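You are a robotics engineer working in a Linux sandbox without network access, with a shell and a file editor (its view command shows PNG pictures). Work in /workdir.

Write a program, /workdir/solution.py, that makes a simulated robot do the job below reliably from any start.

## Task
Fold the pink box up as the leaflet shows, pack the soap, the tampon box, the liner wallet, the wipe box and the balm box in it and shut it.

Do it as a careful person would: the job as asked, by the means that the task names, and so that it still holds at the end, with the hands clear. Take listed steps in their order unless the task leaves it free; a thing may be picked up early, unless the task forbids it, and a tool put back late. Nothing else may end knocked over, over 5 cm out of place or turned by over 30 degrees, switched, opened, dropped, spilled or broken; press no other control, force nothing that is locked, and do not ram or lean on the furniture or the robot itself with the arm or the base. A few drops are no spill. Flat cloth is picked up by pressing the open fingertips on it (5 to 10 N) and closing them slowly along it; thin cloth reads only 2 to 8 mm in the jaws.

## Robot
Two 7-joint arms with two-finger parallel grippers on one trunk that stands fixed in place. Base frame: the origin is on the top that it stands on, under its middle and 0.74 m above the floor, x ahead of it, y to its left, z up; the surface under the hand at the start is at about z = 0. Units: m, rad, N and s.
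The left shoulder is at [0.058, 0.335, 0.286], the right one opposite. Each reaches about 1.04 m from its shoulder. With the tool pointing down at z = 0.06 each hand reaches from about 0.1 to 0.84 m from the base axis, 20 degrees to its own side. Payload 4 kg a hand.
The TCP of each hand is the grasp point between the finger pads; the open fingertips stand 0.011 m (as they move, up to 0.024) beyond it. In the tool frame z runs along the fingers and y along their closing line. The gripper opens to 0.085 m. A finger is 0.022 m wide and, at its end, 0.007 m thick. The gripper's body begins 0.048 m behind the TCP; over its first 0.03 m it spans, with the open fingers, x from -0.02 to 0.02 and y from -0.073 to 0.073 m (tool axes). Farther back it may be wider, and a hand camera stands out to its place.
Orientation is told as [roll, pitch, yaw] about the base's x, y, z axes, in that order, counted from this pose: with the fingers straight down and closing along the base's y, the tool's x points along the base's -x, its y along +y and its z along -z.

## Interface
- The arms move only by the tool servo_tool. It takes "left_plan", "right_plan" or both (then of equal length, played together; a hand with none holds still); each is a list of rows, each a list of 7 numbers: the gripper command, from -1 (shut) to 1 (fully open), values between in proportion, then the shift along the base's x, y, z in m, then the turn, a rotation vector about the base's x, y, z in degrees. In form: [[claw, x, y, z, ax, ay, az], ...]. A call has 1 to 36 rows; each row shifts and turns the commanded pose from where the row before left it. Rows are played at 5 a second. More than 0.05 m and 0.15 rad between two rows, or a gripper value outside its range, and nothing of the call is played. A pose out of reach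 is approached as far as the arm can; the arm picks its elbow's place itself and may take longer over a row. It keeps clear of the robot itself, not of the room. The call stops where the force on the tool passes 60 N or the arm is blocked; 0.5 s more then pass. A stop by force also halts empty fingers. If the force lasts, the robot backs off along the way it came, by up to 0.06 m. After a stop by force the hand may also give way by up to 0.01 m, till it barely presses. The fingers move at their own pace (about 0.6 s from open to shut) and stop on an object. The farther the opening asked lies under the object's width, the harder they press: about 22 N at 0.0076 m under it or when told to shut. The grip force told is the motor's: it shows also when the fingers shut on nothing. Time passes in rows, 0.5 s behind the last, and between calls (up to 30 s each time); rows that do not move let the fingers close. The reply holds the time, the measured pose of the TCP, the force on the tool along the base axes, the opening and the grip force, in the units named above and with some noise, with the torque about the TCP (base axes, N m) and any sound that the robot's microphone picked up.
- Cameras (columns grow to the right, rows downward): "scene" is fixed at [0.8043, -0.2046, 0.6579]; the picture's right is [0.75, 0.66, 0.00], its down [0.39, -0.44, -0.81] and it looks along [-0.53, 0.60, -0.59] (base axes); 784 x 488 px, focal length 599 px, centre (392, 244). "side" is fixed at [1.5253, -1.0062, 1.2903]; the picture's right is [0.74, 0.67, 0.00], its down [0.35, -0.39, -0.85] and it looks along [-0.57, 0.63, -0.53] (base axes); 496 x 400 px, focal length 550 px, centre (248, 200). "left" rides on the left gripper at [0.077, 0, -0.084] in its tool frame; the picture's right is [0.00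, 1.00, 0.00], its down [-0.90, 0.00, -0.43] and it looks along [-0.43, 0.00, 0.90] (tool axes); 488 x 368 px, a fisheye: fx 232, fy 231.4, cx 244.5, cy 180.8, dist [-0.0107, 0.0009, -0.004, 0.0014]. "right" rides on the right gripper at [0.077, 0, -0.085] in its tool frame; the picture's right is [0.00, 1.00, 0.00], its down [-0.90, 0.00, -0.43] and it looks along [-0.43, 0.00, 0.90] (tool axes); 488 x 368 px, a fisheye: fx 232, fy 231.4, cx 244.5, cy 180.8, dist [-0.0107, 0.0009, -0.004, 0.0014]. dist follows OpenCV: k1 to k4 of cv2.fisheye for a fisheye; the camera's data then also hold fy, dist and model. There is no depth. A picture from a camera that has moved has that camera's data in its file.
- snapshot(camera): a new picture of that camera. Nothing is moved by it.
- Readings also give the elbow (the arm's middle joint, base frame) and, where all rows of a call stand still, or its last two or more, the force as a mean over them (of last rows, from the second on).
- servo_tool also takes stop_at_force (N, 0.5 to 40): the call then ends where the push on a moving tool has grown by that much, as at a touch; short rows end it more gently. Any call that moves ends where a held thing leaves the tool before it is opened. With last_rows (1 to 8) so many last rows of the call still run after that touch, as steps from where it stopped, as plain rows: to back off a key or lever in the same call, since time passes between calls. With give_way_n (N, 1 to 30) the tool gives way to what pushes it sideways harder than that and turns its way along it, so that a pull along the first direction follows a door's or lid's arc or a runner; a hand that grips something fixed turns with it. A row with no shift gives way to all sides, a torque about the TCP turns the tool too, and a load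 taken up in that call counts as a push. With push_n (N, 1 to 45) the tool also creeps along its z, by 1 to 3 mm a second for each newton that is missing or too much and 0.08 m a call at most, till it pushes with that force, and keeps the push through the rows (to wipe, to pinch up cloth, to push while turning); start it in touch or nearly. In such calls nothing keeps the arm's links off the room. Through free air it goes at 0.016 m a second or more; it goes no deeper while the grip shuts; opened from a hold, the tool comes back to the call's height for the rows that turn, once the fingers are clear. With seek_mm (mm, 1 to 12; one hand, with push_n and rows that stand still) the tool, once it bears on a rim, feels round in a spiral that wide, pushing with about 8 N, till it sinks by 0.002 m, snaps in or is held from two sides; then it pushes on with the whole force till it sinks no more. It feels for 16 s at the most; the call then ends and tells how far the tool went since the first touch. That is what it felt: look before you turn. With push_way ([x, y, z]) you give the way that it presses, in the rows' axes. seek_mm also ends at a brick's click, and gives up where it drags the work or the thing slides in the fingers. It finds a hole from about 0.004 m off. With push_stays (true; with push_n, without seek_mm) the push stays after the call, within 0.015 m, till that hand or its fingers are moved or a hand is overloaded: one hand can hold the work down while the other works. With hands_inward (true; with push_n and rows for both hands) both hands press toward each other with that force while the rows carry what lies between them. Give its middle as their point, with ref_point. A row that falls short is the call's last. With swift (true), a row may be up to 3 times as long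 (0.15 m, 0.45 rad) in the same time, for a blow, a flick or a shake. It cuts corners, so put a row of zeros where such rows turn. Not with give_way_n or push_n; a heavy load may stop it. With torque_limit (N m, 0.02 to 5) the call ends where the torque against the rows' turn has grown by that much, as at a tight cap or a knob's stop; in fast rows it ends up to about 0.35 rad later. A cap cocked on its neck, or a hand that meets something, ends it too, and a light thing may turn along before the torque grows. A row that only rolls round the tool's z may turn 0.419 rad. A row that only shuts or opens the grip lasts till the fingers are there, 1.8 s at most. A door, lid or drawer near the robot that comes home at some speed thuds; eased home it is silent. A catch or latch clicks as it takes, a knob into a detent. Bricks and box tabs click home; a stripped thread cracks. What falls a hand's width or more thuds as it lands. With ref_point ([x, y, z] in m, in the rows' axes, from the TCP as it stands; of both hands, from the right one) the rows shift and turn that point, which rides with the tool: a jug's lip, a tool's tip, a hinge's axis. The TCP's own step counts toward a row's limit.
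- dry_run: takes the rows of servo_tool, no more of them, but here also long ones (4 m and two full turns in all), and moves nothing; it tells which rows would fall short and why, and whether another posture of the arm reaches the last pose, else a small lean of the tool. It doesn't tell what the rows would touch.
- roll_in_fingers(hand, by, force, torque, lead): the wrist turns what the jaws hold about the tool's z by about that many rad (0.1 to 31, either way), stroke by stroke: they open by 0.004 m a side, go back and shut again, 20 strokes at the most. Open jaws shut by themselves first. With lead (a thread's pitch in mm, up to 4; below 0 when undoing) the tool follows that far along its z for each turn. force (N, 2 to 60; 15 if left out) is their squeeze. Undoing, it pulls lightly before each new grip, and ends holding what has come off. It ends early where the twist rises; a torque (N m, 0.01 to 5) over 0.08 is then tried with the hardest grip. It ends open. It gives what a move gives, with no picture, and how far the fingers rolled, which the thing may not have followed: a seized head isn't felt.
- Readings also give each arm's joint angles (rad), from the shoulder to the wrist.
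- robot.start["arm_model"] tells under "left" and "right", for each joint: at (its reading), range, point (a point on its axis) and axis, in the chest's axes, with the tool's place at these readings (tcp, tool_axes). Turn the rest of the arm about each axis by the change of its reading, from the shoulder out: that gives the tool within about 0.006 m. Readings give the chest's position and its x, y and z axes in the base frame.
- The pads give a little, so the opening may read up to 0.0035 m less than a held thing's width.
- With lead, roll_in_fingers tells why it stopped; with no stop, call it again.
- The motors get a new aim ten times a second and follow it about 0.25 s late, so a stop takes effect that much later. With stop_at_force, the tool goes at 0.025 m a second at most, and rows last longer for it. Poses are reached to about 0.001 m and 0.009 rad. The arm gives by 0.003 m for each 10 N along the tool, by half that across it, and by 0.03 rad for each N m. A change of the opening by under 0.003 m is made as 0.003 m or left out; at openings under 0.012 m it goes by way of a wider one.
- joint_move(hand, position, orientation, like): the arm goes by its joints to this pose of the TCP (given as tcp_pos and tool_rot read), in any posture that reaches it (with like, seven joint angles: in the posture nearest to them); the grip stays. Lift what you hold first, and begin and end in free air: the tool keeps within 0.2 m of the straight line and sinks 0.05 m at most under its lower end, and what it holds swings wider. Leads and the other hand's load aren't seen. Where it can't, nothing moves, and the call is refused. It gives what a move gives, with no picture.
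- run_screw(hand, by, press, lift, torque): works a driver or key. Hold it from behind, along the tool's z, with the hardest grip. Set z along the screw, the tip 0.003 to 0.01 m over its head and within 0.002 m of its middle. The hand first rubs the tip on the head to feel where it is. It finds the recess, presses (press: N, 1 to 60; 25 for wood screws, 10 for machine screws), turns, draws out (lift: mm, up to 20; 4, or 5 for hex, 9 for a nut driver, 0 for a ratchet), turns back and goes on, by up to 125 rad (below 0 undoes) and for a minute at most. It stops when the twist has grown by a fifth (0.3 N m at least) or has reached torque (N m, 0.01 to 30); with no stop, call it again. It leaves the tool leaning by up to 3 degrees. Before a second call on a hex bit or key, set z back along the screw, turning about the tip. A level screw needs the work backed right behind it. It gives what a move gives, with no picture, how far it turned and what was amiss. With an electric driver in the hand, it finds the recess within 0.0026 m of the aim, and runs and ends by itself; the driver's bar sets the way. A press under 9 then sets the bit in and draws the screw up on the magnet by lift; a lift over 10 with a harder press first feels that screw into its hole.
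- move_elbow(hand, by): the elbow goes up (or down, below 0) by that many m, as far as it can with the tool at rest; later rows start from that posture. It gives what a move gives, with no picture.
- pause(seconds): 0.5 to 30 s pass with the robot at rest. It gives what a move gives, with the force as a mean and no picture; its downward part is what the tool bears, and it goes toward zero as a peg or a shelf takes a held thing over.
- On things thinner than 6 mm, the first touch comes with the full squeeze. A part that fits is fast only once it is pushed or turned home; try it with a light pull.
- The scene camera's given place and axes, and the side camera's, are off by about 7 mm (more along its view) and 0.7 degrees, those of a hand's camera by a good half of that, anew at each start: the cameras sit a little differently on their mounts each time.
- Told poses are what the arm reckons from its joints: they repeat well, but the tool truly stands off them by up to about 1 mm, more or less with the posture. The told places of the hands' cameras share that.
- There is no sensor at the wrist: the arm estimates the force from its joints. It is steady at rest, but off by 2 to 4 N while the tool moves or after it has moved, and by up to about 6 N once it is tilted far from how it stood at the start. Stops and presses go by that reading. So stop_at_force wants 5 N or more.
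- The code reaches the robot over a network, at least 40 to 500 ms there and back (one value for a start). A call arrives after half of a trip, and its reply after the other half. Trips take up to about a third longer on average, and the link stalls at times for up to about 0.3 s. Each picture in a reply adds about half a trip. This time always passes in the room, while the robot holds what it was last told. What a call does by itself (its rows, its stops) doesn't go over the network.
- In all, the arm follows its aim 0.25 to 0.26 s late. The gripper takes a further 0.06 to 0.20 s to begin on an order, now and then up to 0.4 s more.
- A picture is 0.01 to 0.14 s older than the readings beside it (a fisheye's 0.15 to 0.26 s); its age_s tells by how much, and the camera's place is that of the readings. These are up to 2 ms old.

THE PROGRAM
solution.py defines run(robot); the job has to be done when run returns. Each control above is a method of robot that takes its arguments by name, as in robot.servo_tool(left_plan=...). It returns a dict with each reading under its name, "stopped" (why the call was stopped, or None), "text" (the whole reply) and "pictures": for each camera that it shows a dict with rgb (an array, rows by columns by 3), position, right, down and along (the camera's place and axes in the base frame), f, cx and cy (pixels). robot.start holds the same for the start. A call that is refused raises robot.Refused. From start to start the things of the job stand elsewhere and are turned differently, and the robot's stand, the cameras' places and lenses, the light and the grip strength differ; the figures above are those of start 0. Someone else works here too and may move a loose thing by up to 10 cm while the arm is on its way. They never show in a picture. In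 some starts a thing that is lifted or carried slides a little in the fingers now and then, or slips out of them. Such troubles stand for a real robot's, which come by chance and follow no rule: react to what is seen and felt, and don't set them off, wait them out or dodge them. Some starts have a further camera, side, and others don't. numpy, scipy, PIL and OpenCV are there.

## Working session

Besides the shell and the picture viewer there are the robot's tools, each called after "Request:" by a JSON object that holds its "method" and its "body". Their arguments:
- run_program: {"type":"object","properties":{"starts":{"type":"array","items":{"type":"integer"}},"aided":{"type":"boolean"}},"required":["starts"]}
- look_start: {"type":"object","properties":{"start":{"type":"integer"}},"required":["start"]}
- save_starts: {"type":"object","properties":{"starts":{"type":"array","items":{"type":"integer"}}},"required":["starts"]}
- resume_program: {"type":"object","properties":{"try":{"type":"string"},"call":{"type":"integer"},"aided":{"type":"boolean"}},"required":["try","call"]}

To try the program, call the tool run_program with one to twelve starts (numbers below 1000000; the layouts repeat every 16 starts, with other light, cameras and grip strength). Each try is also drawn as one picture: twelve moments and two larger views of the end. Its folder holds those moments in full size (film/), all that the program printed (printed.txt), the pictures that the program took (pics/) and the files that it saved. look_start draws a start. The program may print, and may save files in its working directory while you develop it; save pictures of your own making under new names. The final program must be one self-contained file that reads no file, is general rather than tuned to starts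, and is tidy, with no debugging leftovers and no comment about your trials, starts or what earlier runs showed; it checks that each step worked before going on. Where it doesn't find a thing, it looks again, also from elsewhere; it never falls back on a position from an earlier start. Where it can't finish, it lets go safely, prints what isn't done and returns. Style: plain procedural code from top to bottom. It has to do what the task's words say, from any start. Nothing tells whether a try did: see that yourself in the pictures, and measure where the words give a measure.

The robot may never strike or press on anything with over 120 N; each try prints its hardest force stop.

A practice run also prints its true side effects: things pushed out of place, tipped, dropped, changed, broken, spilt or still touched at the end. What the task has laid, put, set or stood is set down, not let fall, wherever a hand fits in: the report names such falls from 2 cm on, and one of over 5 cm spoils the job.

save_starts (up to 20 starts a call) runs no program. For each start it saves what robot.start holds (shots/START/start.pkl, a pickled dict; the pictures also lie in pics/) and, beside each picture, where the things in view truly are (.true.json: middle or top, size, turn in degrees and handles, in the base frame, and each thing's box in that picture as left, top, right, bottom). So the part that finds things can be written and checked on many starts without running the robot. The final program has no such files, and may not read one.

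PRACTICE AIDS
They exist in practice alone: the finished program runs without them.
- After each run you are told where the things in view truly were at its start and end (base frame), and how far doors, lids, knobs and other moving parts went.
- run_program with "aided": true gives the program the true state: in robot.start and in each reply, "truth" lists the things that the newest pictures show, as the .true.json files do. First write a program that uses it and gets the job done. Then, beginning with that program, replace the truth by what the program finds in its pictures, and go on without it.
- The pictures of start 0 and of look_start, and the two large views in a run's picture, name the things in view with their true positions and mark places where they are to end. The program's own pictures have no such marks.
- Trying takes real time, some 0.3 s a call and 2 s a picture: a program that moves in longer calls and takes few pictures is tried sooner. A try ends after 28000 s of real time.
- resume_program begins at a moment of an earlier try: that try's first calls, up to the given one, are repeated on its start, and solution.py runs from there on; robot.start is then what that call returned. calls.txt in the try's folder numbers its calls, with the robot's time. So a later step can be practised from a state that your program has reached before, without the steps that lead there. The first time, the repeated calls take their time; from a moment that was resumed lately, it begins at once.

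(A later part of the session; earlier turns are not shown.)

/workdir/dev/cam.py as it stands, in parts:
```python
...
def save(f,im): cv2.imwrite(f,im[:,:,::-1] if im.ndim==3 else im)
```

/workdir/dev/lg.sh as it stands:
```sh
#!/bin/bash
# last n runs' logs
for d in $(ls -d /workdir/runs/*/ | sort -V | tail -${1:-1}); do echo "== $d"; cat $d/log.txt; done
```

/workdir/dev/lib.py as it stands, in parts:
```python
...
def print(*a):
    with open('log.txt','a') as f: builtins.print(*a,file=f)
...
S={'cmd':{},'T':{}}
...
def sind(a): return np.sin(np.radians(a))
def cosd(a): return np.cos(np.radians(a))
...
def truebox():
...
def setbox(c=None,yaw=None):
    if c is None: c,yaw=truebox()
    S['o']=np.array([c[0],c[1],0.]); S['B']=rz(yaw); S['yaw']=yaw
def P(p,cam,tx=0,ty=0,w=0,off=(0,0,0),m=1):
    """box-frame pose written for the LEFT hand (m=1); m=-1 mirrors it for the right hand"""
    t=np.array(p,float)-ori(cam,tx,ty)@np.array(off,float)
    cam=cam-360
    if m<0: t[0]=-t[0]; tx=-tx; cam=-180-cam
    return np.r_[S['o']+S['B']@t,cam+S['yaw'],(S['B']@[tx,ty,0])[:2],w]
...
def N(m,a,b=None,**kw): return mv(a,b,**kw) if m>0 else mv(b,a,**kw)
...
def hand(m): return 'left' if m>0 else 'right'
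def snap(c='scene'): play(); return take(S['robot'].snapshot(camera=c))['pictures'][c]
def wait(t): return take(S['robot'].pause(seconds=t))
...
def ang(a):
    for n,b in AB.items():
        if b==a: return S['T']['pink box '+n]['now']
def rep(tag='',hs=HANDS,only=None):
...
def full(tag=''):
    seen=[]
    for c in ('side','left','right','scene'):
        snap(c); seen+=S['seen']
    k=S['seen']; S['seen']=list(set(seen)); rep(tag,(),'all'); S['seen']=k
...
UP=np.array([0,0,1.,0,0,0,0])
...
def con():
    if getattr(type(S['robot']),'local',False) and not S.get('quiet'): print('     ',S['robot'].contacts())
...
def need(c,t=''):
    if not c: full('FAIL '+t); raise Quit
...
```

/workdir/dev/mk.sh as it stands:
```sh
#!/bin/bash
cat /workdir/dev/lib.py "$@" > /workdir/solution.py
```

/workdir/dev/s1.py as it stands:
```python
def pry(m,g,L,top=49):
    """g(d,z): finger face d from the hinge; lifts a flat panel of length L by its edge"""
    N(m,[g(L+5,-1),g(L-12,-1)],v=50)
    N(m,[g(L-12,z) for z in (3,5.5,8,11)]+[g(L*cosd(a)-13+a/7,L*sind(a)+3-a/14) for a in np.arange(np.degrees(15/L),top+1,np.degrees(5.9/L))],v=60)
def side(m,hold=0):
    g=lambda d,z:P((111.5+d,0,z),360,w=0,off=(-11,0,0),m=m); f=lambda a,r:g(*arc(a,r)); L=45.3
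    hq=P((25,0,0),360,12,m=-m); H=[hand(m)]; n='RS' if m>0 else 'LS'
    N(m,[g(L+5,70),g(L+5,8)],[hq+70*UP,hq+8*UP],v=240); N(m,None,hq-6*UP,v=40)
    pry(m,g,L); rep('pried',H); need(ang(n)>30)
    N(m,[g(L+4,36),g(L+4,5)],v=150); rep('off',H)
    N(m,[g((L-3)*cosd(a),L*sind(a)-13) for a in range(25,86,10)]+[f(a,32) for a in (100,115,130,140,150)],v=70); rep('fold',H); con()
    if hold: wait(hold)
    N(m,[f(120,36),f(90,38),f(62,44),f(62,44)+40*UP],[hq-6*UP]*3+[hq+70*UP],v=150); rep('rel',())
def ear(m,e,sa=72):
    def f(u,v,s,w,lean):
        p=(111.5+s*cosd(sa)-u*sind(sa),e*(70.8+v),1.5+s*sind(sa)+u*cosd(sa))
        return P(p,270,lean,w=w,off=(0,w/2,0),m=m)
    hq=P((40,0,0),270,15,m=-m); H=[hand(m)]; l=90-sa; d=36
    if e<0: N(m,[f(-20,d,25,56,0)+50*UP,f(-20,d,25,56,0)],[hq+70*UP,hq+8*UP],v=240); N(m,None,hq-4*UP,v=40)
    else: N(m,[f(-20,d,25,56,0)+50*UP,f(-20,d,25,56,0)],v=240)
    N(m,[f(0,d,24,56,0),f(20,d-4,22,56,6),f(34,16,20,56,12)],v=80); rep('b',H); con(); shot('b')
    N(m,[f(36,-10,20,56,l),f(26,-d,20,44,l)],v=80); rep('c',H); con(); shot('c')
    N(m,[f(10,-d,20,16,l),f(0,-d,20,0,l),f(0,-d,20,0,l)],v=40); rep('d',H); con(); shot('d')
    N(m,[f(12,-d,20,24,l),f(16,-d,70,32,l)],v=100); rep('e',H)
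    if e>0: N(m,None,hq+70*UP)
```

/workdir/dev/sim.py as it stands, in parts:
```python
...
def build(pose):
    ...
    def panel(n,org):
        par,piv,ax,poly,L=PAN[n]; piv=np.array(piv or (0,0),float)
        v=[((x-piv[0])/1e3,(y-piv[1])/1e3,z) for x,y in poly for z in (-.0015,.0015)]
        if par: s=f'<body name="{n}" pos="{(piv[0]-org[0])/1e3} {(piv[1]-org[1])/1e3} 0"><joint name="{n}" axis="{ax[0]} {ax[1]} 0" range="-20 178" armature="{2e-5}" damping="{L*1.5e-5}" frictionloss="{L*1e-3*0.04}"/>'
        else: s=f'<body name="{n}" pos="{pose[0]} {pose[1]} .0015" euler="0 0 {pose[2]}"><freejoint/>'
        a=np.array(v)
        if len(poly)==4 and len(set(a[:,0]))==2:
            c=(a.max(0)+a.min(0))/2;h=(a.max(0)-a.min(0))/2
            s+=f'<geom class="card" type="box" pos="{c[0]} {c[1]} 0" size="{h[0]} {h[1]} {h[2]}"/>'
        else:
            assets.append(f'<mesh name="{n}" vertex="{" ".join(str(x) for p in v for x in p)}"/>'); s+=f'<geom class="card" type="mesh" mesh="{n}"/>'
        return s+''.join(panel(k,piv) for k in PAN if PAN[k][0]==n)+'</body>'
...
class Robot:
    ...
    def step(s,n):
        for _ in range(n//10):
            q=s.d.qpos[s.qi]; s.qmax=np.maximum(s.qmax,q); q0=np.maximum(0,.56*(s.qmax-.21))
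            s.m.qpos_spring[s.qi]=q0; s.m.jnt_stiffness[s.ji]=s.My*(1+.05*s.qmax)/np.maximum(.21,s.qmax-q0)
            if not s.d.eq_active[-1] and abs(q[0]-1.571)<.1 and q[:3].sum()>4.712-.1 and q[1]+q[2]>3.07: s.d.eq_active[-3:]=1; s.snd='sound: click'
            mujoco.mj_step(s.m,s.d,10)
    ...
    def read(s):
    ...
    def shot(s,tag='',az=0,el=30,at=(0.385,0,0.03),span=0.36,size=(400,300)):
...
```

```bash
cd /workdir && dev/lg.sh
```

```text
== /workdir/runs/012_start4/
[3|46s] pried R(-153 0 34.5)e(-6.0 -0.4 0.9)f(-11 4 3)w0 LS=49
[4|47s] off R(-173 -1 5.4)e(-1.4 -1.0 0.4)f(0 1 1)w0 LS=20
[5|50s] fold R(-98 -1 24.1)e(-2.9 -1.1 5.3)f(-10 1 10)w0 LS=138 LFE=-6 LBE=-6
[6|52s] rel LS=69 LFE=0 LBE=-0
[7|57s] grip L(47 -74 120.5)e(-0.9 -0.6 0.5)f(1 1 -1)w0 R(-117 19 15.9)e(-1.2 -1.0 0.2)f(-2 2 2)w3 LS=71
[8|60s] moved L(299 4 120.5)e(-0.8 -0.7 0.5)f(1 2 -1)w0 R(-117 19 16.2)e(-1.3 -0.7 0.5)f(-2 2 0)w3
[10|62s] off L(299 4 120.5)e(-0.8 -0.6 0.5)f(1 1 0)w0 R(-136 20 73.7)e(-1.0 -0.4 0.8)f(-3 2 0)w30 LS=69
[11|68s] pried L(145 0 33.3)e(-1.1 0.0 -0.3)f(2 0 0)w0 box(-4 0 2 y0.6 t0) RS=14
[15|68s] FAIL  box(-4 0 2 y0.6 t0) LS=69 RS=14 LFE=0 RFE=0 LBE=0 RBE=0 FW=0 WT=0 BW=0
```

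```bash
cd /workdir && python3 - <<'E'
s=open('dev/s1.py').read()
s=s.replace("g(L*cosd(a)-13+a/7,L*sind(a)+3-a/14)","g(L*cosd(a)-12+a/25,L*sind(a)+4-a/8)")
s=s.replace("N(m,[g(L+5,-1),g(L-12,-1)],v=50)","N(m,[g(L+5,-1),g(L-12,-1)],[S['cmd'][hand(-m)],S['cmd'][hand(-m)]+g(3,0)-g(0,0)],v=50)")
s=s.replace("hq-6*UP","hq-7*UP")
s=s.replace("g(L+4,5)]","g(L+4,2)]").replace("[g((L-3)*cosd(a),L*sind(a)-13) for a in range(25,86,10)]","[g(L-7,2)]+[g((L-5)*cosd(a),L*sind(a)-11) for a in range(25,86,10)]")
open('dev/s1.py','w').write(s)
E
cat > dev/e3.py <<'E'
def main():
    snap(); setbox()
    side(1,8)
    for m in (1,-1):
        for e in (-1,1): ear(m,e,70); need(abs(truebox()[1]-S['yaw'])<6)
    full()
E
dev/mk.sh dev/s1.py dev/e3.py; tail -n +14 runs/012_start4/calls.txt | tr '\n' ';'
```

```text
14 35.5 s snapshot;15 43.4 s servo_tool;16 45.6 s servo_tool;17 46.8 s servo_tool;18 49.8 s servo_tool;19 51.7 s servo_tool;20 56.7 s servo_tool;21 60.1 s servo_tool;22 61.7 s servo_tool;23 61.8 s snapshot;24 68.2 s servo_tool;25 68.3 s snapshot;26 68.4 s snapshot;27 68.5 s snapshot;28 68.7 s snapshot;
```

Request:
{"method": "resume_program", "body": {"try": "012_start4", "call": 23, "aided": true}}

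```text
start 4: the program ran to its end; ended at 119 s after 27 calls; force stops 0; side effects: none; picture: runs/013_start4/film.png
truly, at the start (base frame, m): pink box middle [0.314, 0.242, 0.002], turned 99.0 degrees; soap middle [0.338, -0.088, 0.011], turned 148.0 degrees; pink box inside top [0.312, 0.241, 0.003], turned 99.0 degrees; tampon box middle [0.165, -0.156, 0.013], turned 158.0 degrees; liner wallet middle [0.315, 0.014, 0.009], turned -71.0 degrees; wipe box middle [0.405, 0.599, 0.01], turned -3.0 degrees; balm box middle [0.336, 0.46, 0.011], turned 140.0 degrees; pink box left side middle [0.334, 0.109, 0.002], turned to 0.0 degrees (shut 90.0, open 0.0); pink box left front ear middle [0.432, 0.124, 0.002], turned to -0.0 degrees (shut 90.0, open 0.0); pink box right front ear middle [0.392, 0.389, 0.002], turned to -0.0 degrees (shut 90.0, open 0.0); pink box left back ear middle [0.239, 0.095, 0.002], turned to 0.0 degrees (shut 90.0, open 0.0); pink box right side middle [0.294, 0.374, 0.002], turned to 0.0 degrees (shut 90.0, open 0.0); pink box left lid wing middle [0.144, 0.091, 0.002], turned to 0.0 degrees (shut 90.0, open 0.0); pink box front wall middle [0.41, 0.256, 0.002], turned to -0.0 degrees (shut 90.0, open 0.0); pink box wall top middle [0.435, 0.26, 0.002], turned to -0.0 degrees (shut 90.0, open 0.0); pink box inner wall middle [0.46, 0.264, 0.002], turned to -0.0 degrees (shut 90.0, open 0.0)
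truly, at the end (base frame, m): pink box middle [0.385, -0.001, 0.002], turned 91.0 degrees; soap middle [0.409, -0.301, 0.011], turned 180.0 degrees; pink box inside top [0.383, -0.001, 0.003], turned 91.0 degrees; tampon box middle [0.253, -0.3, 0.013], turned 90.0 degrees; liner wallet middle [0.332, -0.301, 0.009], turned 180.0 degrees; wipe box middle [0.405, 0.599, 0.01], turned -3.0 degrees; balm box middle [0.336, 0.46, 0.011], turned 140.0 degrees; pink box left side middle [0.387, -0.121, 0.023], turned to 69.3 degrees (shut 90.0, open 0.0); pink box left back ear middle [0.291, -0.122, 0.023], turned to 1.1 degrees (shut 90.0, open 0.0); pink box right side middle [0.383, 0.118, 0.023], turned to 69.4 degrees (shut 90.0, open 0.0); pink box right front ear middle [0.453, 0.092, 0.033], turned to 92.6 degrees (shut 90.0, open 0.0); pink box left front ear middle [0.456, -0.093, 0.033], turned to 92.5 degrees (shut 90.0, open 0.0); pink box right back ear middle [0.287, 0.118, 0.022], turned to -3.6 degrees (shut 90.0, open 0.0); pink box back wall middle [0.288, -0.003, 0.002], turned to 0.1 degrees (shut 90.0, open 0.0); pink box front wall middle [0.482, 0.0, 0.002], turned to -0.0 degrees (shut 90.0, open 0.0); pink box wall top middle [0.508, 0.0, 0.002], turned to -0.0 degrees (shut 90.0, open 0.0)
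truly, parts that move: pink box left side turns from 90 (shut) to 0 (open) degrees: 0 at the start, 0 to 138.2 on the way, 69.3 at the end; pink box left front ear turns from 90 (shut) to 0 (open) degrees: -0 at the start, -5.8 to 172.1 on the way, 92.5 at the end; pink box right front ear turns from 90 (shut) to 0 (open) degrees: -0 at the start, -17.9 to 172.1 on the way, 92.6 at the end; pink box left back ear turns from 90 (shut) to 0 (open) degrees: 0 at the start, -5.8 to 1.1 on the way, 1.1 at the end; pink box right side turns from 90 (shut) to 0 (open) degrees: 0 at the start, 0 to 142.4 on the way, 69.4 at the end; pink box left lid wing turns from 90 (shut) to 0 (open) degrees: 0 at the start, 0 to 0 on the way, 0 at the end; pink box front wall turns from 90 (shut) to 0 (open) degrees: -0 at the start, -3.5 to 0.1 on the way, -0 at the end; pink box wall top turns from 90 (shut) to 0 (open) degrees: -0 at the start, -0 to -0 on the way, -0 at the end
```

```bash
cd /workdir && dev/lg.sh
```

```text
== /workdir/runs/013_start4/
[2|68s] pried L(151 1 34.3)e(8.7 1.0 2.3)f(18 3 11)w0 LS=69 RS=50
[3|70s] off L(172 1 0.7)e(-0.0 0.7 -1.3)f(1 0 0)w0 RS=20
[4|73s] fold L(99 0 22.4)e(3.3 0.3 3.6)f(8 2 10)w0 RS=139 RFE=-8 RBE=-8
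[6|83s] rel RS=84 RFE=-5 RBE=-5
[7|88s] b L(117 -92 26.1)e(2.7 -4.4 -0.1)f(5 -6 1)w56 box(-1 1 2 y0.7 t0) RS=94 RFE=58 FW=-4
[8|90s] c L(115 -34 20.2)e(0.1 1.1 -1.5)f(0 0 -1)w44 box(-1 1 2 y1.0 t0) RS=78 RFE=158 FW=-0
[9|91s] d L(116 -35 19.9)e(-2.1 0.1 -0.3)f(-4 0 2)w9 box(0 1 2 y0.7 t0) RS=69 RFE=172
[10|93s] e L(136 -35 65.5)e(0.8 0.2 -1.8)f(1 1 -1)w32 box(0 0 2 y0.7 t0) RS=68 RFE=94
[11|96s] b L(114 87 25.5)e(0.2 0.6 -1.1)f(0 1 0)w58 box(0 0 2 y0.7 t0) RS=82 RBE=-4
[12|98s] c L(115 35 20.4)e(0.7 0.3 -1.2)f(1 0 0)w44 box(0 0 2 y0.7 t0) RFE=93
[13|99s] d L(118 35 19.0)e(-0.5 0.2 -1.2)f(-2 0 2)w3 box(0 0 2 y0.7 t0) RS=70
[14|101s] e L(136 36 65.8)e(0.4 1.0 -1.5)f(1 1 -2)w32 box(0 0 2 y0.6 t0)
[15|105s] b R(-114 -87 27.2)e(0.0 -0.4 1.0)f(-2 0 0)w57 box(0 0 2 y0.9 t0) LS=83 LFE=85
[16|106s] c R(-115 -34 22.3)e(-0.2 0.4 0.8)f(-2 1 1)w44 box(0 0 2 y0.9 t0) LS=67 LFE=153
[17|108s] d R(-115 -35 21.7)e(2.8 -0.2 1.6)f(4 1 1)w10 box(0 0 2 y0.8 t0) LS=69 LFE=172
[18|110s] e R(-136 -34 68.1)e(-0.3 0.6 0.8)f(-2 0 1)w32 box(0 0 2 y0.8 t0) LS=60 LFE=93
[19|113s] b R(-114 87 26.3)e(-0.1 -0.1 0.2)f(-3 1 -1)w56 box(0 0 2 y0.7 t0) LS=66 LBE=1
[20|114s] c R(-115 35 22.4)e(-0.6 -0.0 0.8)f(-2 0 0)w44 box(0 0 2 y0.7 t0)
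[21|116s] d R(-119 35 20.4)e(-0.5 -0.1 0.2)f(-1 0 1)w3 box(0 0 2 y0.7 t0) LS=70
[22|117s] e R(-135 35 67.7)e(0.2 -0.1 0.5)f(-1 1 1)w32 box(0 0 2 y0.7 t0) LS=69
[27|118s]  box(0 0 2 y0.8 t0) LS=69 RS=69 LFE=92 RFE=93 LBE=1 RBE=-4 FW=0 WT=0 BW=0
```

View /workdir/runs/013_start4/film.png

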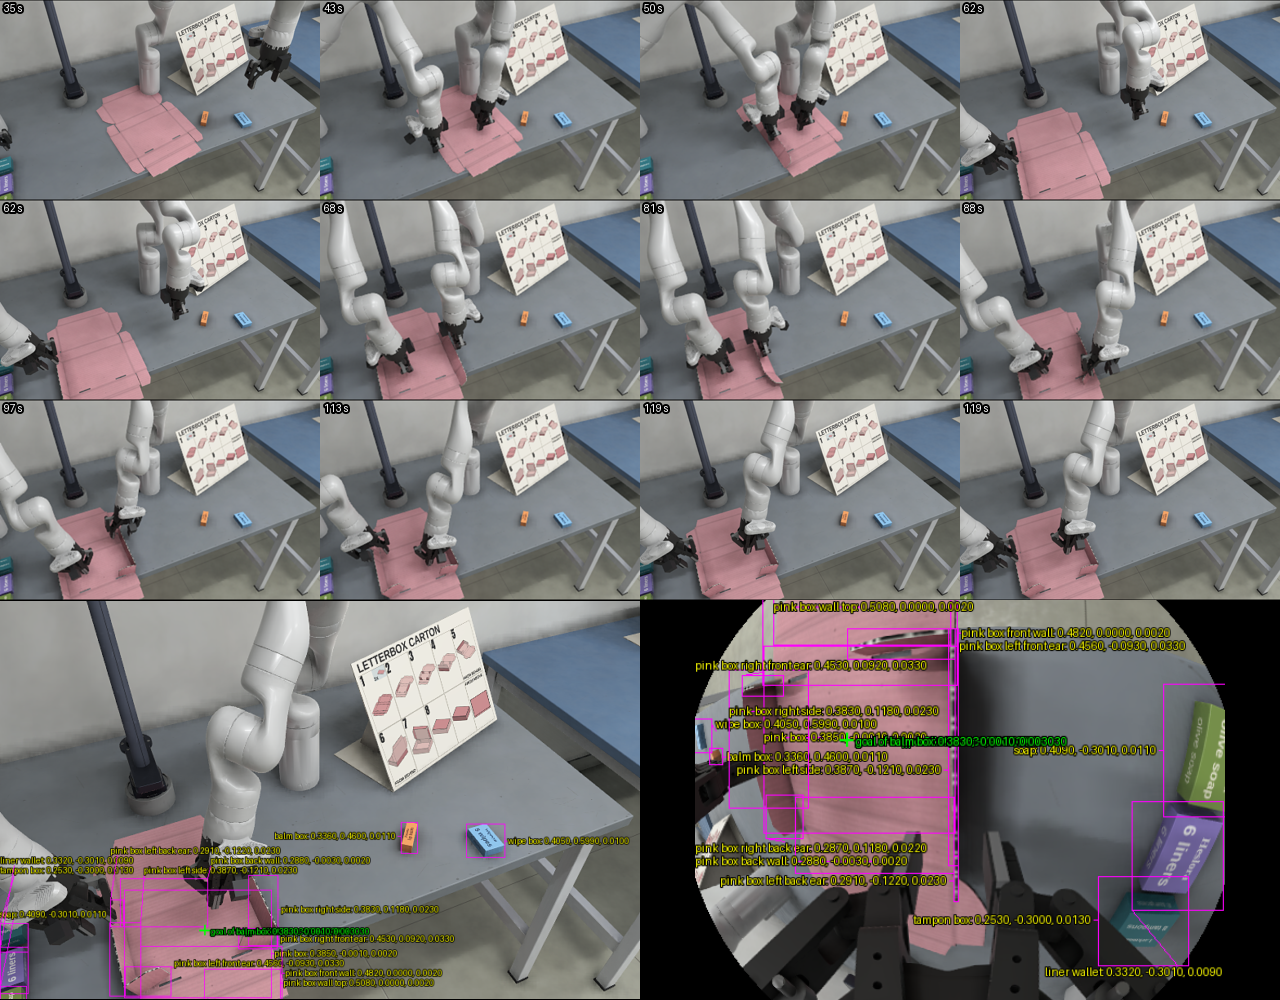

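```bash
cd /workdir && ls runs/013_start4/film runs/013_start4/pics | tr '\n' ' '; tail -n +24 runs/013_start4/calls.txt | sed 's/servo_tool//' | tr '\n' ';'
```

```text
runs/013_start4/film: 00_35s.png 01_43s.png 02_50s.png 03_62s.png 04_62s.png 05_68s.png 06_81s.png 07_88s.png 08_97s.png 09_113s.png 10_119s.png 11_119s.png  runs/013_start4/pics: 035_scene.json 035_scene.png 036_scene.json 036_scene.png 065_side.json 065_side.png 066_left.json 066_left.png 067_right.json 067_right.png 068_scene.json 068_scene.png 24 61.9 s snapshot;25 68.4 s ;26 69.6 s ;27 72.8 s ;28 81.4 s pause;29 83.2 s ;30 88.2 s ;31 89.6 s ;32 91.0 s ;33 93.0 s ;34 96.5 s ;35 97.9 s ;36 99.3 s ;37 101.1 s ;38 104.9 s ;39 106.3 s ;40 107.7 s ;41 109.7 s ;42 112.8 s ;43 114.2 s ;44 115.5 s ;45 117.2 s ;46 118.3 s ;47 118.4 s snapshot;48 118.5 s snapshot;49 118.7 s snapshot;50 118.8 s snapshot;
```

```bash
cd /workdir && cat > dev/crop.py <<'E'
import sys
from PIL import Image
# crop.py x0 y0 x1 y1 scale cols files
b=[int(a) for a in sys.argv[1:5]]; sc=float(sys.argv[5]); cols=int(sys.argv[6]); fs=sys.argv[7:]
ims=[Image.open(f).convert('RGB').crop(b) for f in fs]
ims=[i.resize((int(i.width*sc),int(i.height*sc)),Image.LANCZOS) for i in ims]
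w,h=ims[0].size
W=Image.new('RGB',(w*cols,h*((len(ims)+cols-1)//cols)))
for j,i in enumerate(ims): W.paste(i,((j%cols)*w,(j//cols)*h))
W.save('/tmp/c.png')
E
python3 dev/crop.py 60 220 330 488 1.5 3 runs/013_start4/film/0[678]*
```

```text
(no output)
```

View /tmp/c.png

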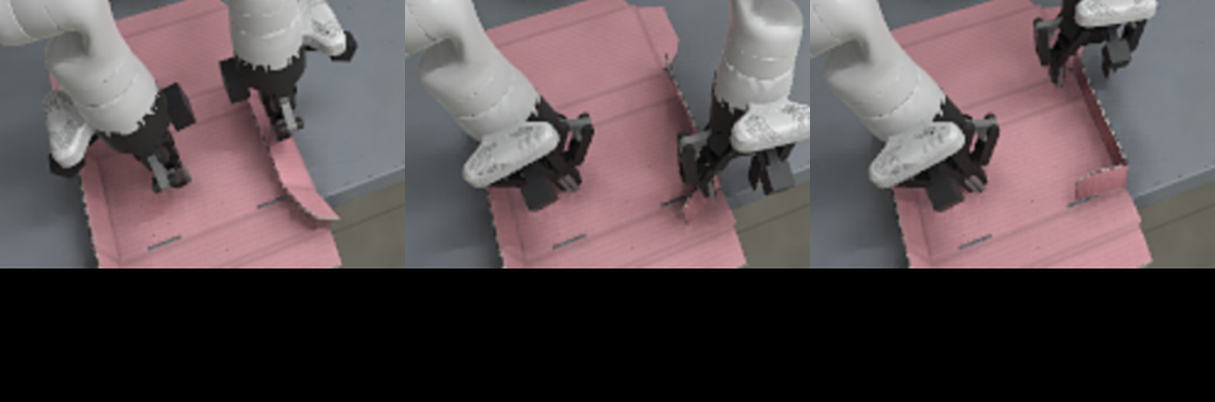

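```bash
cd /workdir && cat > dev/e3.py <<'E'
def track(n,ts=(.5,.5,1,2)):
    a=[ang(n)]
    for t in ts: wait(t); a.append(ang(n))
    print('  track',n,a)
def main():
    snap(); setbox(); sa=70; e=1
    for m in (-1,1):
        def f(u,v,s,w,lean):
            p=(111.5+s*cosd(sa)-u*sind(sa),e*(70.8+v),1.5+s*sind(sa)+u*cosd(sa))
            return P(p,270,lean,w=w,off=(0,w/2,0),m=m)
        hq=P((40,0,0),270,15,m=-m); H=[hand(m)]; l=90-sa; d=36; n='RS' if m>0 else 'LS'
        N(m,[f(-34,d,28,56,0)+55*UP,f(-34,d,28,56,0)],[hq+70*UP,hq+8*UP],v=200); N(m,None,hq-4*UP,v=40); snap(hand(m)); rep('a',H)
        N(m,[f(0,d,24,56,0)],v=80); rep('a2',H)
        N(m,[f(20,d-4,22,56,6),f(34,16,20,56,12)],v=80); rep('b',H)
        N(m,[f(36,-10,20,56,l),f(26,-d,20,44,l)],v=80); rep('c',H)
        N(m,[f(10,-d,20,16,l),f(0,-d,20,0,l),f(0,-d,20,0,l)],v=40); rep('d',H)
        N(m,[f(14,-d,20,28,l)],v=100); rep('d2',H)
        N(m,[f(16,-d,70,32,l)],v=100); rep('e',H); track(n); print(ang(n[0]+'BE'))
        if m<0:
            g=lambda x,z:P((x,0,z),270,w=0,m=m)
            N(m,[g(145,70),g(145,35),g(110,35)]); rep('in',H); N(m,g(145,35)); rep('off',H); track(n)
            N(m,[g(145,70),g(100,70),g(100,35),g(130,30)]); rep('out',H); N(m,[g(100,35),g(100,70)]); rep('off',H); track(n)
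        N(m,None,hq+70*UP)
    full()
E
dev/mk.sh dev/s1.py dev/e3.py
```

```text
(no output)
```

Request:
{"method": "resume_program", "body": {"try": "013_start4", "call": 46, "aided": true}}

```text
start 4: the program ran to its end; ended at 172 s after 42 calls; force stops 0; side effects: none; picture: runs/014_start4/film.png
truly, at the start (base frame, m): pink box middle [0.314, 0.242, 0.002], turned 99.0 degrees; soap middle [0.338, -0.088, 0.011], turned 148.0 degrees; pink box inside top [0.312, 0.241, 0.003], turned 99.0 degrees; tampon box middle [0.165, -0.156, 0.013], turned 158.0 degrees; liner wallet middle [0.315, 0.014, 0.009], turned -71.0 degrees; wipe box middle [0.405, 0.599, 0.01], turned -3.0 degrees; balm box middle [0.336, 0.46, 0.011], turned 140.0 degrees; pink box left side middle [0.334, 0.109, 0.002], turned to 0.0 degrees (shut 90.0, open 0.0); pink box left front ear middle [0.432, 0.124, 0.002], turned to -0.0 degrees (shut 90.0, open 0.0); pink box right front ear middle [0.392, 0.389, 0.002], turned to -0.0 degrees (shut 90.0, open 0.0); pink box left back ear middle [0.239, 0.095, 0.002], turned to 0.0 degrees (shut 90.0, open 0.0); pink box right side middle [0.294, 0.374, 0.002], turned to 0.0 degrees (shut 90.0, open 0.0); pink box left lid wing middle [0.144, 0.091, 0.002], turned to 0.0 degrees (shut 90.0, open 0.0); pink box front wall middle [0.41, 0.256, 0.002], turned to -0.0 degrees (shut 90.0, open 0.0); pink box wall top middle [0.435, 0.26, 0.002], turned to -0.0 degrees (shut 90.0, open 0.0); pink box inner wall middle [0.46, 0.264, 0.002], turned to -0.0 degrees (shut 90.0, open 0.0)
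truly, at the end (base frame, m): pink box middle [0.386, -0.001, 0.002], turned 91.0 degrees; soap middle [0.409, -0.301, 0.011], turned 180.0 degrees; pink box inside top [0.384, -0.001, 0.003], turned 91.0 degrees; tampon box middle [0.253, -0.3, 0.013], turned 90.0 degrees; liner wallet middle [0.332, -0.301, 0.009], turned 180.0 degrees; wipe box middle [0.405, 0.599, 0.01], turned -3.0 degrees; balm box middle [0.336, 0.46, 0.011], turned 140.0 degrees; pink box right side middle [0.384, 0.12, 0.023], turned to 67.7 degrees (shut 90.0, open 0.0); pink box right back ear middle [0.315, 0.095, 0.032], turned to 92.6 degrees (shut 90.0, open 0.0); pink box left front ear middle [0.457, -0.102, 0.037], turned to 92.5 degrees (shut 90.0, open 0.0); pink box left back ear middle [0.318, -0.106, 0.035], turned to 92.1 degrees (shut 90.0, open 0.0); pink box left side middle [0.388, -0.126, 0.02], turned to 53.2 degrees (shut 90.0, open 0.0); pink box right front ear middle [0.454, 0.094, 0.033], turned to 92.6 degrees (shut 90.0, open 0.0); pink box back wall middle [0.289, -0.002, 0.002], turned to 0.1 degrees (shut 90.0, open 0.0); pink box front wall middle [0.483, 0.001, 0.002], turned to 0.0 degrees (shut 90.0, open 0.0); pink box wall top middle [0.509, 0.001, 0.002], turned to -0.0 degrees (shut 90.0, open 0.0)
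truly, parts that move: pink box left side turns from 90 (shut) to 0 (open) degrees: 0 at the start, 0 to 92.3 on the way, 53.2 at the end; pink box left front ear turns from 90 (shut) to 0 (open) degrees: -0 at the start, -0.2 to 172.1 on the way, 92.5 at the end; pink box right front ear turns from 90 (shut) to 0 (open) degrees: -0 at the start, -17.9 to 172.1 on the way, 92.6 at the end; pink box left back ear turns from 90 (shut) to 0 (open) degrees: 0 at the start, -0.3 to 172.1 on the way, 92.1 at the end; pink box right side turns from 90 (shut) to 0 (open) degrees: 0 at the start, 0 to 142.4 on the way, 67.7 at the end; pink box left lid wing turns from 90 (shut) to 0 (open) degrees: 0 at the start, 0 to 0 on the way, 0 at the end; pink box front wall turns from 90 (shut) to 0 (open) degrees: -0 at the start, -3.5 to 0.1 on the way, 0 at the end; pink box wall top turns from 90 (shut) to 0 (open) degrees: -0 at the start, -0 to -0 on the way, -0 at the end
```

```bash
cd /workdir && dev/lg.sh
```

```text
== /workdir/runs/014_start4/
[3|120s] a R(-181 107 16.1)e(-0.2 0.6 -0.1)f(-1 2 1)w56 LS=69 RS=69 RFE=93 LBE=1 RBE=-4
[4|122s] a2 R(-148 107 23.9)e(-0.2 0.6 -0.2)f(-3 1 0)w56 LS=88 LBE=15
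[5|123s] b R(-114 88 26.4)e(0.2 0.7 0.3)f(-2 1 1)w56 LS=83 LBE=82
[6|125s] c R(-115 34 21.8)e(-0.1 -0.2 0.1)f(-1 2 3)w44 LS=67 LFE=92 LBE=150
[7|126s] d R(-116 35 20.9)e(1.7 0.3 0.7)f(1 0 2)w9 LS=69 LBE=172
[8|128s] d2 R(-119 35 20.3)e(-0.8 0.3 -0.0)f(-2 1 2)w28 LS=65 LBE=162
[9|129s] e R(-136 35 66.9)e(-0.5 0.5 -0.4)f(-3 0 0)w32 LS=60 LBE=92
  track LS [59.7, 59.7, 59.7, 59.7, 59.7]
92.2
[14|137s] in R(-117 0 40.3)e(-6.7 0.2 5.3)f(-13 2 16)w0 LS=92
[15|138s] off R(-145 0 34.8)e(-0.3 -0.2 -0.2)f(-1 2 2)w0 LS=66
  track LS [66.2, 66.2, 66.2, 66.2, 66.2]
[20|146s] out R(-130 0 30.2)e(-0.0 0.1 0.2)f(-1 3 -2)w0 LS=49
[21|147s] off R(-100 0 70.4)e(-0.1 0.2 0.4)f(-1 1 0)w0 LS=53
  track LS [53.2, 53.2, 53.2, 53.2, 53.2]
[27|156s] a L(182 106 17.1)e(0.7 -0.7 0.9)f(1 2 0)w56
[28|157s] a2 L(148 106 24.3)e(0.8 -0.5 0.2)f(2 -1 -1)w56 RS=91 RBE=11
[29|159s] b L(114 86 26.8)e(0.3 -0.9 0.6)f(2 3 0)w56 RBE=83
[30|160s] c L(115 34 21.7)e(0.1 -0.7 -0.0)f(0 1 1)w44 RS=81 RBE=158
[31|162s] d L(116 34 20.9)e(-1.9 -1.0 0.7)f(-3 0 0)w10 RS=69 RBE=172
[32|163s] d2 L(119 34 20.4)e(0.4 -0.8 0.2)f(0 0 -1)w28 RBE=164
[33|164s] e L(136 34 68.4)e(0.7 -0.6 1.1)f(0 1 -2)w32 RS=68 RBE=93
  track RS [67.7, 67.7, 67.7, 67.7, 67.7]
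92.6
[42|171s]  LS=53 RS=68 LFE=92 RFE=93 LBE=92 RBE=93 FW=0 WT=0 BW=0
```

```bash
cd /workdir
sed -i 's/frictionloss="{L\*1e-3\*0.04}"/frictionloss="{L*1e-3*0.14}" solreffriction=".004 1" solimpfriction=".99 .999 .001"/; s/q0=np.maximum(0,.56\*(s.qmax-.21))/q0=np.maximum(0,.57*(s.qmax-.42))/; s/np.maximum(.21,s.qmax-q0)/np.maximum(.42,s.qmax-q0)/' dev/sim.py
python3 - <<'E'
s=open('/workdir/dev/s1.py').read()
a=s.index('def ear(')
s=s[:a]+'''def ears(m,sa=75):
    hq=P((40,0,0),270,15,m=-m); H=[hand(m)]; l=90-sa; d=36
    for e in (1,-1):
        def f(u,v,s,w,lean):
            p=(111.5+s*cosd(sa)-u*sind(sa),e*(70.8+v),1.5+s*sind(sa)+u*cosd(sa))
            return P(p,270,lean,w=w,off=(0,w/2,0),m=m)
        N(m,[f(-38,d,27,56,0)+58*UP,f(-38,d,27,56,0)],[hq+70*UP,hq+8*UP] if e>0 else None,v=240)
        if e>0: N(m,None,hq-4*UP,v=40)
        N(m,[f(0,d,24,56,0),f(20,d-4,22,56,6),f(34,16,20,56,12),f(36,-10,20,56,l),f(26,-d,20,44,l)],v=100)
        N(m,[f(10,-d,20,16,l),f(3,-d,20,0,l),f(3,-d,20,0,l)],v=60); rep('pinch',H)
        N(m,[f(14,-d,20,24,l),f(26,-d,45,24,l),f(26,-d,72,32,l)],v=130)
    N(m,None,hq+70*UP); rep('ears',())
def front(m):
    H=[hand(m)]; hq=P((45,35,0),360,15,m=-m); L=95.5
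    g=lambda d,z,cam=270,o=11:P((0,-74-d-o,z),cam,m=m)
    N(m,[g(L+8,80),g(L+8,-8)],[hq+70*UP,hq+8*UP],v=240); N(m,None,hq-7*UP,v=40)
    N(m,g(L-9,-8),v=50)
    N(m,[g(L*cosd(a)-9+a/10,L*sind(a)-8) for a in (2,5,10,16,23,30)],v=70); rep('30',H); shot('30')
    N(m,[g(L*cosd(a)-9+a/10,L*sind(a)-8-(a-30)/8,270+(a-30)*1.5,12) for a in range(35,91,5)],v=100); rep('90',H); con(); shot('90')
    def b(phi,r,w,lean,t=0):
        y,z=-70.5+r*cosd(phi)+5*sind(phi),43-r*sind(phi)+5*cosd(phi)
        return P((0,y,z),360,0,-lean,w=w,off=(0,-w/2-t,0),m=m)
    N(m,[b(-75,38,20,0,7),b(-60,38,40,4,7),b(-45,38,56,8,7)],v=100); rep('45',H); con(); shot('45')
    N(m,[b(-30,38,60,12,7),b(-15,38,60,12,7),b(0,32,56,12)],v=100); rep('0',H); con(); shot('0')
    N(m,[b(10,31,42,12),b(25,30,37,12),b(40,29,32,12)],v=60); rep('40',H); con(); shot('40')
    N(m,[b(55,28,25,9),b(70,28,18,5)],v=60); rep('70',H); con(); shot('70')
    N(m,[P((0,-70.5,14),360,m=m)]*4,v=40); rep('pinch',H); con(); shot('p')
    N(m,[P((0,-70.5,14),360,w=30,m=m)]*2,v=60); rep('open',H); con(); shot('o')
'''
s=s.replace("y,z=-70.5+r*cosd(phi)+5*sind(phi),43-r*sind(phi)+5*cosd(phi)","k=(phi+90)/2; y,z=-74+7*sind(k)+r*cosd(phi)+1.5*sind(phi),46.5+7*cosd(k)-r*sind(phi)+1.5*cosd(phi)")
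open('/workdir/dev/s1.py','w').write(s)
E
cat > /tmp/t1.py <<'E'
def main():
    setbox(); S['quiet']=1; side(1); side(-1); S['quiet']=0; ears(1); ears(-1)
E
cat > /tmp/t2.py <<'E'
def main():
    setbox(); S['view']=dict(az=75,el=15,at=(.43,0,.06),span=.3); front(-1)
E
python3 dev/sim.py dev/s1.py /tmp/t1.py save=ears; python3 dev/sim.py dev/s1.py /tmp/t2.py load=ears save=front
```

```text
[9|29s] pinch L(116 36 20.6)e(2.4 0.8 -0.8)f(5 2 -3)w3 LS=67 RS=76 RBE=180
[10|34s] pinch L(116 -36 20.6)e(2.4 -0.8 -0.8)f(5 -2 -3)w3 LS=66 RFE=180 RBE=82
[11|36s] ears RS=69 RFE=82
[12|41s] pinch R(-116 36 20.7)e(-2.1 0.8 -0.7)f(-4 2 -2)w3 LS=76 RS=67 RFE=83 LBE=180 RBE=84
[13|46s] pinch R(-116 -36 20.7)e(-2.1 -0.8 -0.7)f(-4 -2 -2)w3 RS=66 LFE=180 RFE=84 LBE=83
[14|48s] ears LS=70 LFE=82 RBE=85
real 8s
[1|5s] 30 R(0 -165 39.6)e(-0.2 -3.4 -0.1)f(0 -7 0)w0 LS=67 RS=65 LFE=83 RFE=85 LBE=84 RBE=86 FW=19 WT=13 IW=11
[2|8s] 90 R(-1 -89 81.3)e(-1.2 -3.1 1.3)f(-2 -6 4)w0 box(0 1 1 y0.1 t0) FW=68 WT=17 IW=15
      {'floor/leftaf': 19.7, 'floor/leftbf': 19.9, 'rightaf/inner wall': 1.6, 'rightbf/inner wall': 4.2}
[3|9s] 45 R(0 -82 76.6)e(-0.5 -2.1 0.3)f(-1 -4 1)w57 box(0 1 1 y0.1 t0) LFE=97 RFE=96 FW=91 WT=13 IW=12
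      {'floor/leftaf': 19.8, 'floor/leftbf': 19.8, 'rightaf/inner wall': 3.6}
[4|10s] 0 R(0 -67 51.3)e(-0.3 -1.8 2.4)f(-1 -4 8)w63 box(0 1 1 y0.1 t0) LFE=101 RFE=101 FW=92 WT=20 IW=17
      {'floor/leftaf': 19.8, 'floor/leftbf': 19.8, 'inner wall/left front ear': 0.5, 'inner wall/right front ear': 0.5, 'rightaf/inner wall': 6.7}
[5|11s] 40 R(0 -60 38.2)e(-0.2 0.8 7.7)f(0 2 25)w47 box(0 1 1 y0.1 t0) LFE=105 RFE=106 WT=27 IW=19
      {'floor/leftaf': 19.6, 'floor/leftbf': 20.0, 'inner wall/left front ear': 0.4, 'inner wall/right front ear': 0.4, 'rightaf/inner wall': 35.7}
[6|12s] 70 R(0 -67 34.4)e(-0.2 -2.2 11.3)f(0 -4 37)w42 box(0 1 1 y0.1 t0) LFE=97 RFE=97 LBE=85 FW=81 WT=34 IW=37
      {'floor/leftaf': 19.4, 'floor/leftbf': 20.1, 'front wall/rightbf': 22.1, 'wall top/rightbf': 4.3, 'inner wall/left front ear': 1.6, 'inner wall/right front ear': 1.7, 'rightaf/inner wall': 45.4}
[7|13s] pinch R(0 -76 29.2)e(-0.2 -5.2 13.5)f(0 -10 45)w41 box(0 2 1 y0.0 t0) LS=69 RS=68 LFE=98 RFE=99 FW=72 WT=28 IW=65
      {'floor/leftaf': 19.1, 'floor/leftbf': 20.2, 'front wall/rightbf': 16.9, 'wall top/rightbf': 15.2, 'inner wall/left front ear': 6.1, 'inner wall/right front ear': 6.4, 'rightaf/inner wall': 45.1}
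[8|14s] open R(0 -70 25.2)e(-0.2 0.3 9.4)f(0 1 31)w45 box(0 2 1 y0.0 t0) LS=76 RS=76 LFE=117 RFE=118 FW=82 WT=35 IW=62
      {'floor/leftaf': 19.5, 'floor/leftbf': 20.0, 'inner wall/left front ear': 6.7, 'inner wall/right front ear': 7.0, 'rightaf/inner wall': 30.2}
real 4s
```

View /tmp/film.png

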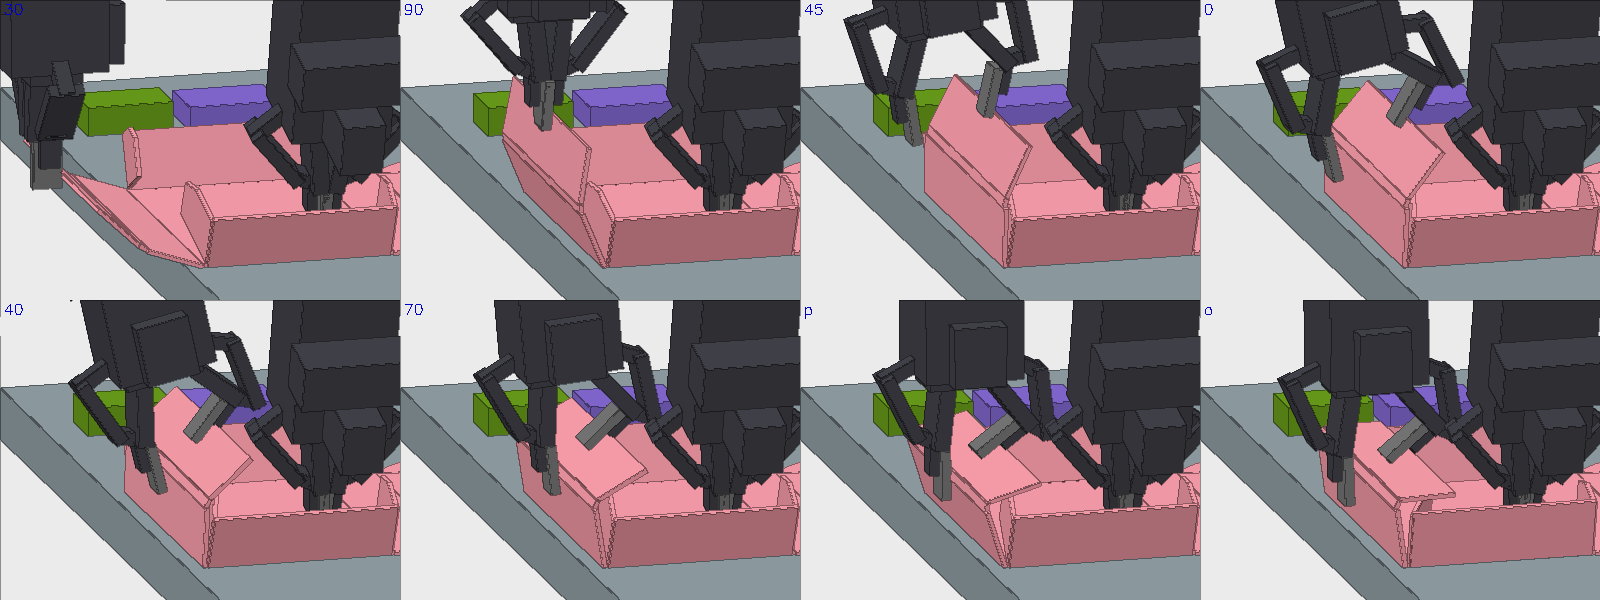

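```bash
cd /workdir && python3 - <<'E'
s=open('/workdir/dev/s1.py').read()
s=s.replace("[b(-75,38,20,0,7),b(-60,38,40,4,7),b(-45,38,56,8,7)]","[b(-75,38,0,0,7),b(-60,38,0,4,7),b(-45,38,0,8,7)]")
s=s.replace("[b(-30,38,60,12,7),b(-15,38,60,12,7),b(0,32,56,12)]","[b(-30,38,0,12,7),b(-15,38,0,12,7),b(5,33,0,14),b(5,33,20,14),b(5,33,40,14),b(5,33,52,14)]")
open('/workdir/dev/s1.py','w').write(s)
E
python3 dev/sim.py dev/s1.py /tmp/t2.py load=ears save=front | cut -c1-260
```

```text
[1|5s] 30 R(0 -165 39.6)e(-0.2 -3.4 -0.1)f(0 -7 0)w0 LS=67 RS=65 LFE=83 RFE=85 LBE=84 RBE=86 FW=19 WT=13 IW=11
[2|8s] 90 R(-1 -89 81.3)e(-1.2 -3.1 1.3)f(-2 -6 4)w0 box(0 1 1 y0.1 t0) FW=68 WT=17 IW=15
      {'floor/leftaf': 19.7, 'floor/leftbf': 19.9, 'rightaf/inner wall': 1.6, 'rightbf/inner wall': 4.2}
[3|9s] 45 R(-1 -55 82.1)e(-0.6 -2.1 2.2)f(-1 -4 7)w0 box(0 1 1 y0.1 t0) LFE=96 RFE=96 FW=89 WT=19 IW=17
      {'floor/leftaf': 19.8, 'floor/leftbf': 19.8, 'inner wall/left front ear': 0.4, 'inner wall/right front ear': 0.4, 'rightaf/inner wall': 3.2, 'rightbf/inner wall': 3.1}
[4|11s] 0 R(0 -61 47.5)e(-0.3 0.1 2.2)f(-1 0 7)w61 box(1 1 1 y0.1 t0) LS=71 RS=71 FW=84 WT=41 IW=15
      {'floor/leftaf': 19.9, 'floor/leftbf': 19.8, 'rightaf/inner wall': 5.4}
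[5|12s] 40 R(0 -61 34.9)e(-0.2 -0.6 4.5)f(0 -1 15)w46 box(0 1 1 y0.1 t0) LFE=102 RFE=102 LBE=85 FW=87 WT=44 IW=16
      {'floor/leftaf': 19.7, 'floor/leftbf': 19.8, 'front wall/rightbf': 1.5, 'inner wall/left front ear': 1.1, 'inner wall/right front ear': 1.2, 'rightaf/inner wall': 14.8}
[6|13s] 70 R(0 -67 31.6)e(-0.2 -1.7 8.4)f(0 -3 28)w43 box(1 1 1 y0.1 t0) LFE=99 RFE=99 FW=80 WT=48 IW=29
      {'floor/leftaf': 19.6, 'floor/leftbf': 20.0, 'front wall/rightbf': 28.4, 'inner wall/left front ear': 2.4, 'inner wall/right front ear': 2.4, 'rightaf/inner wall': 38.0}
[7|14s] pinch R(0 -76 23.9)e(-0.2 -5.4 9.9)f(0 -11 33)w24 box(1 2 1 y0.0 t0) LS=74 RS=74 LFE=110 RFE=110 FW=89 WT=45 IW=32
      {'floor/leftaf': 19.3, 'floor/leftbf': 20.3, 'front wall/rightbf': 27.1, 'inner wall/left front ear': 3.0, 'inner wall/right front ear': 3.0, 'rightaf/inner wall': 21.2}
[8|15s] open R(0 -76 21.2)e(-0.2 -6.3 5.7)f(0 -13 19)w44 box(1 2 1 y0.0 t0) LS=75 RS=75 LFE=124 RFE=124 FW=98 WT=46 IW=22
      {'floor/leftaf': 19.2, 'floor/leftbf': 20.3, 'front wall/left side': 0.4, 'front wall/left front ear': 31.0, 'front wall/right side': 0.3, 'front wall/right front ear': 30.3, 'wall top/rightaf': 8.0, 'inner wall/left front ear': 4.3, 'inner wall/right fr
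real 6s
```

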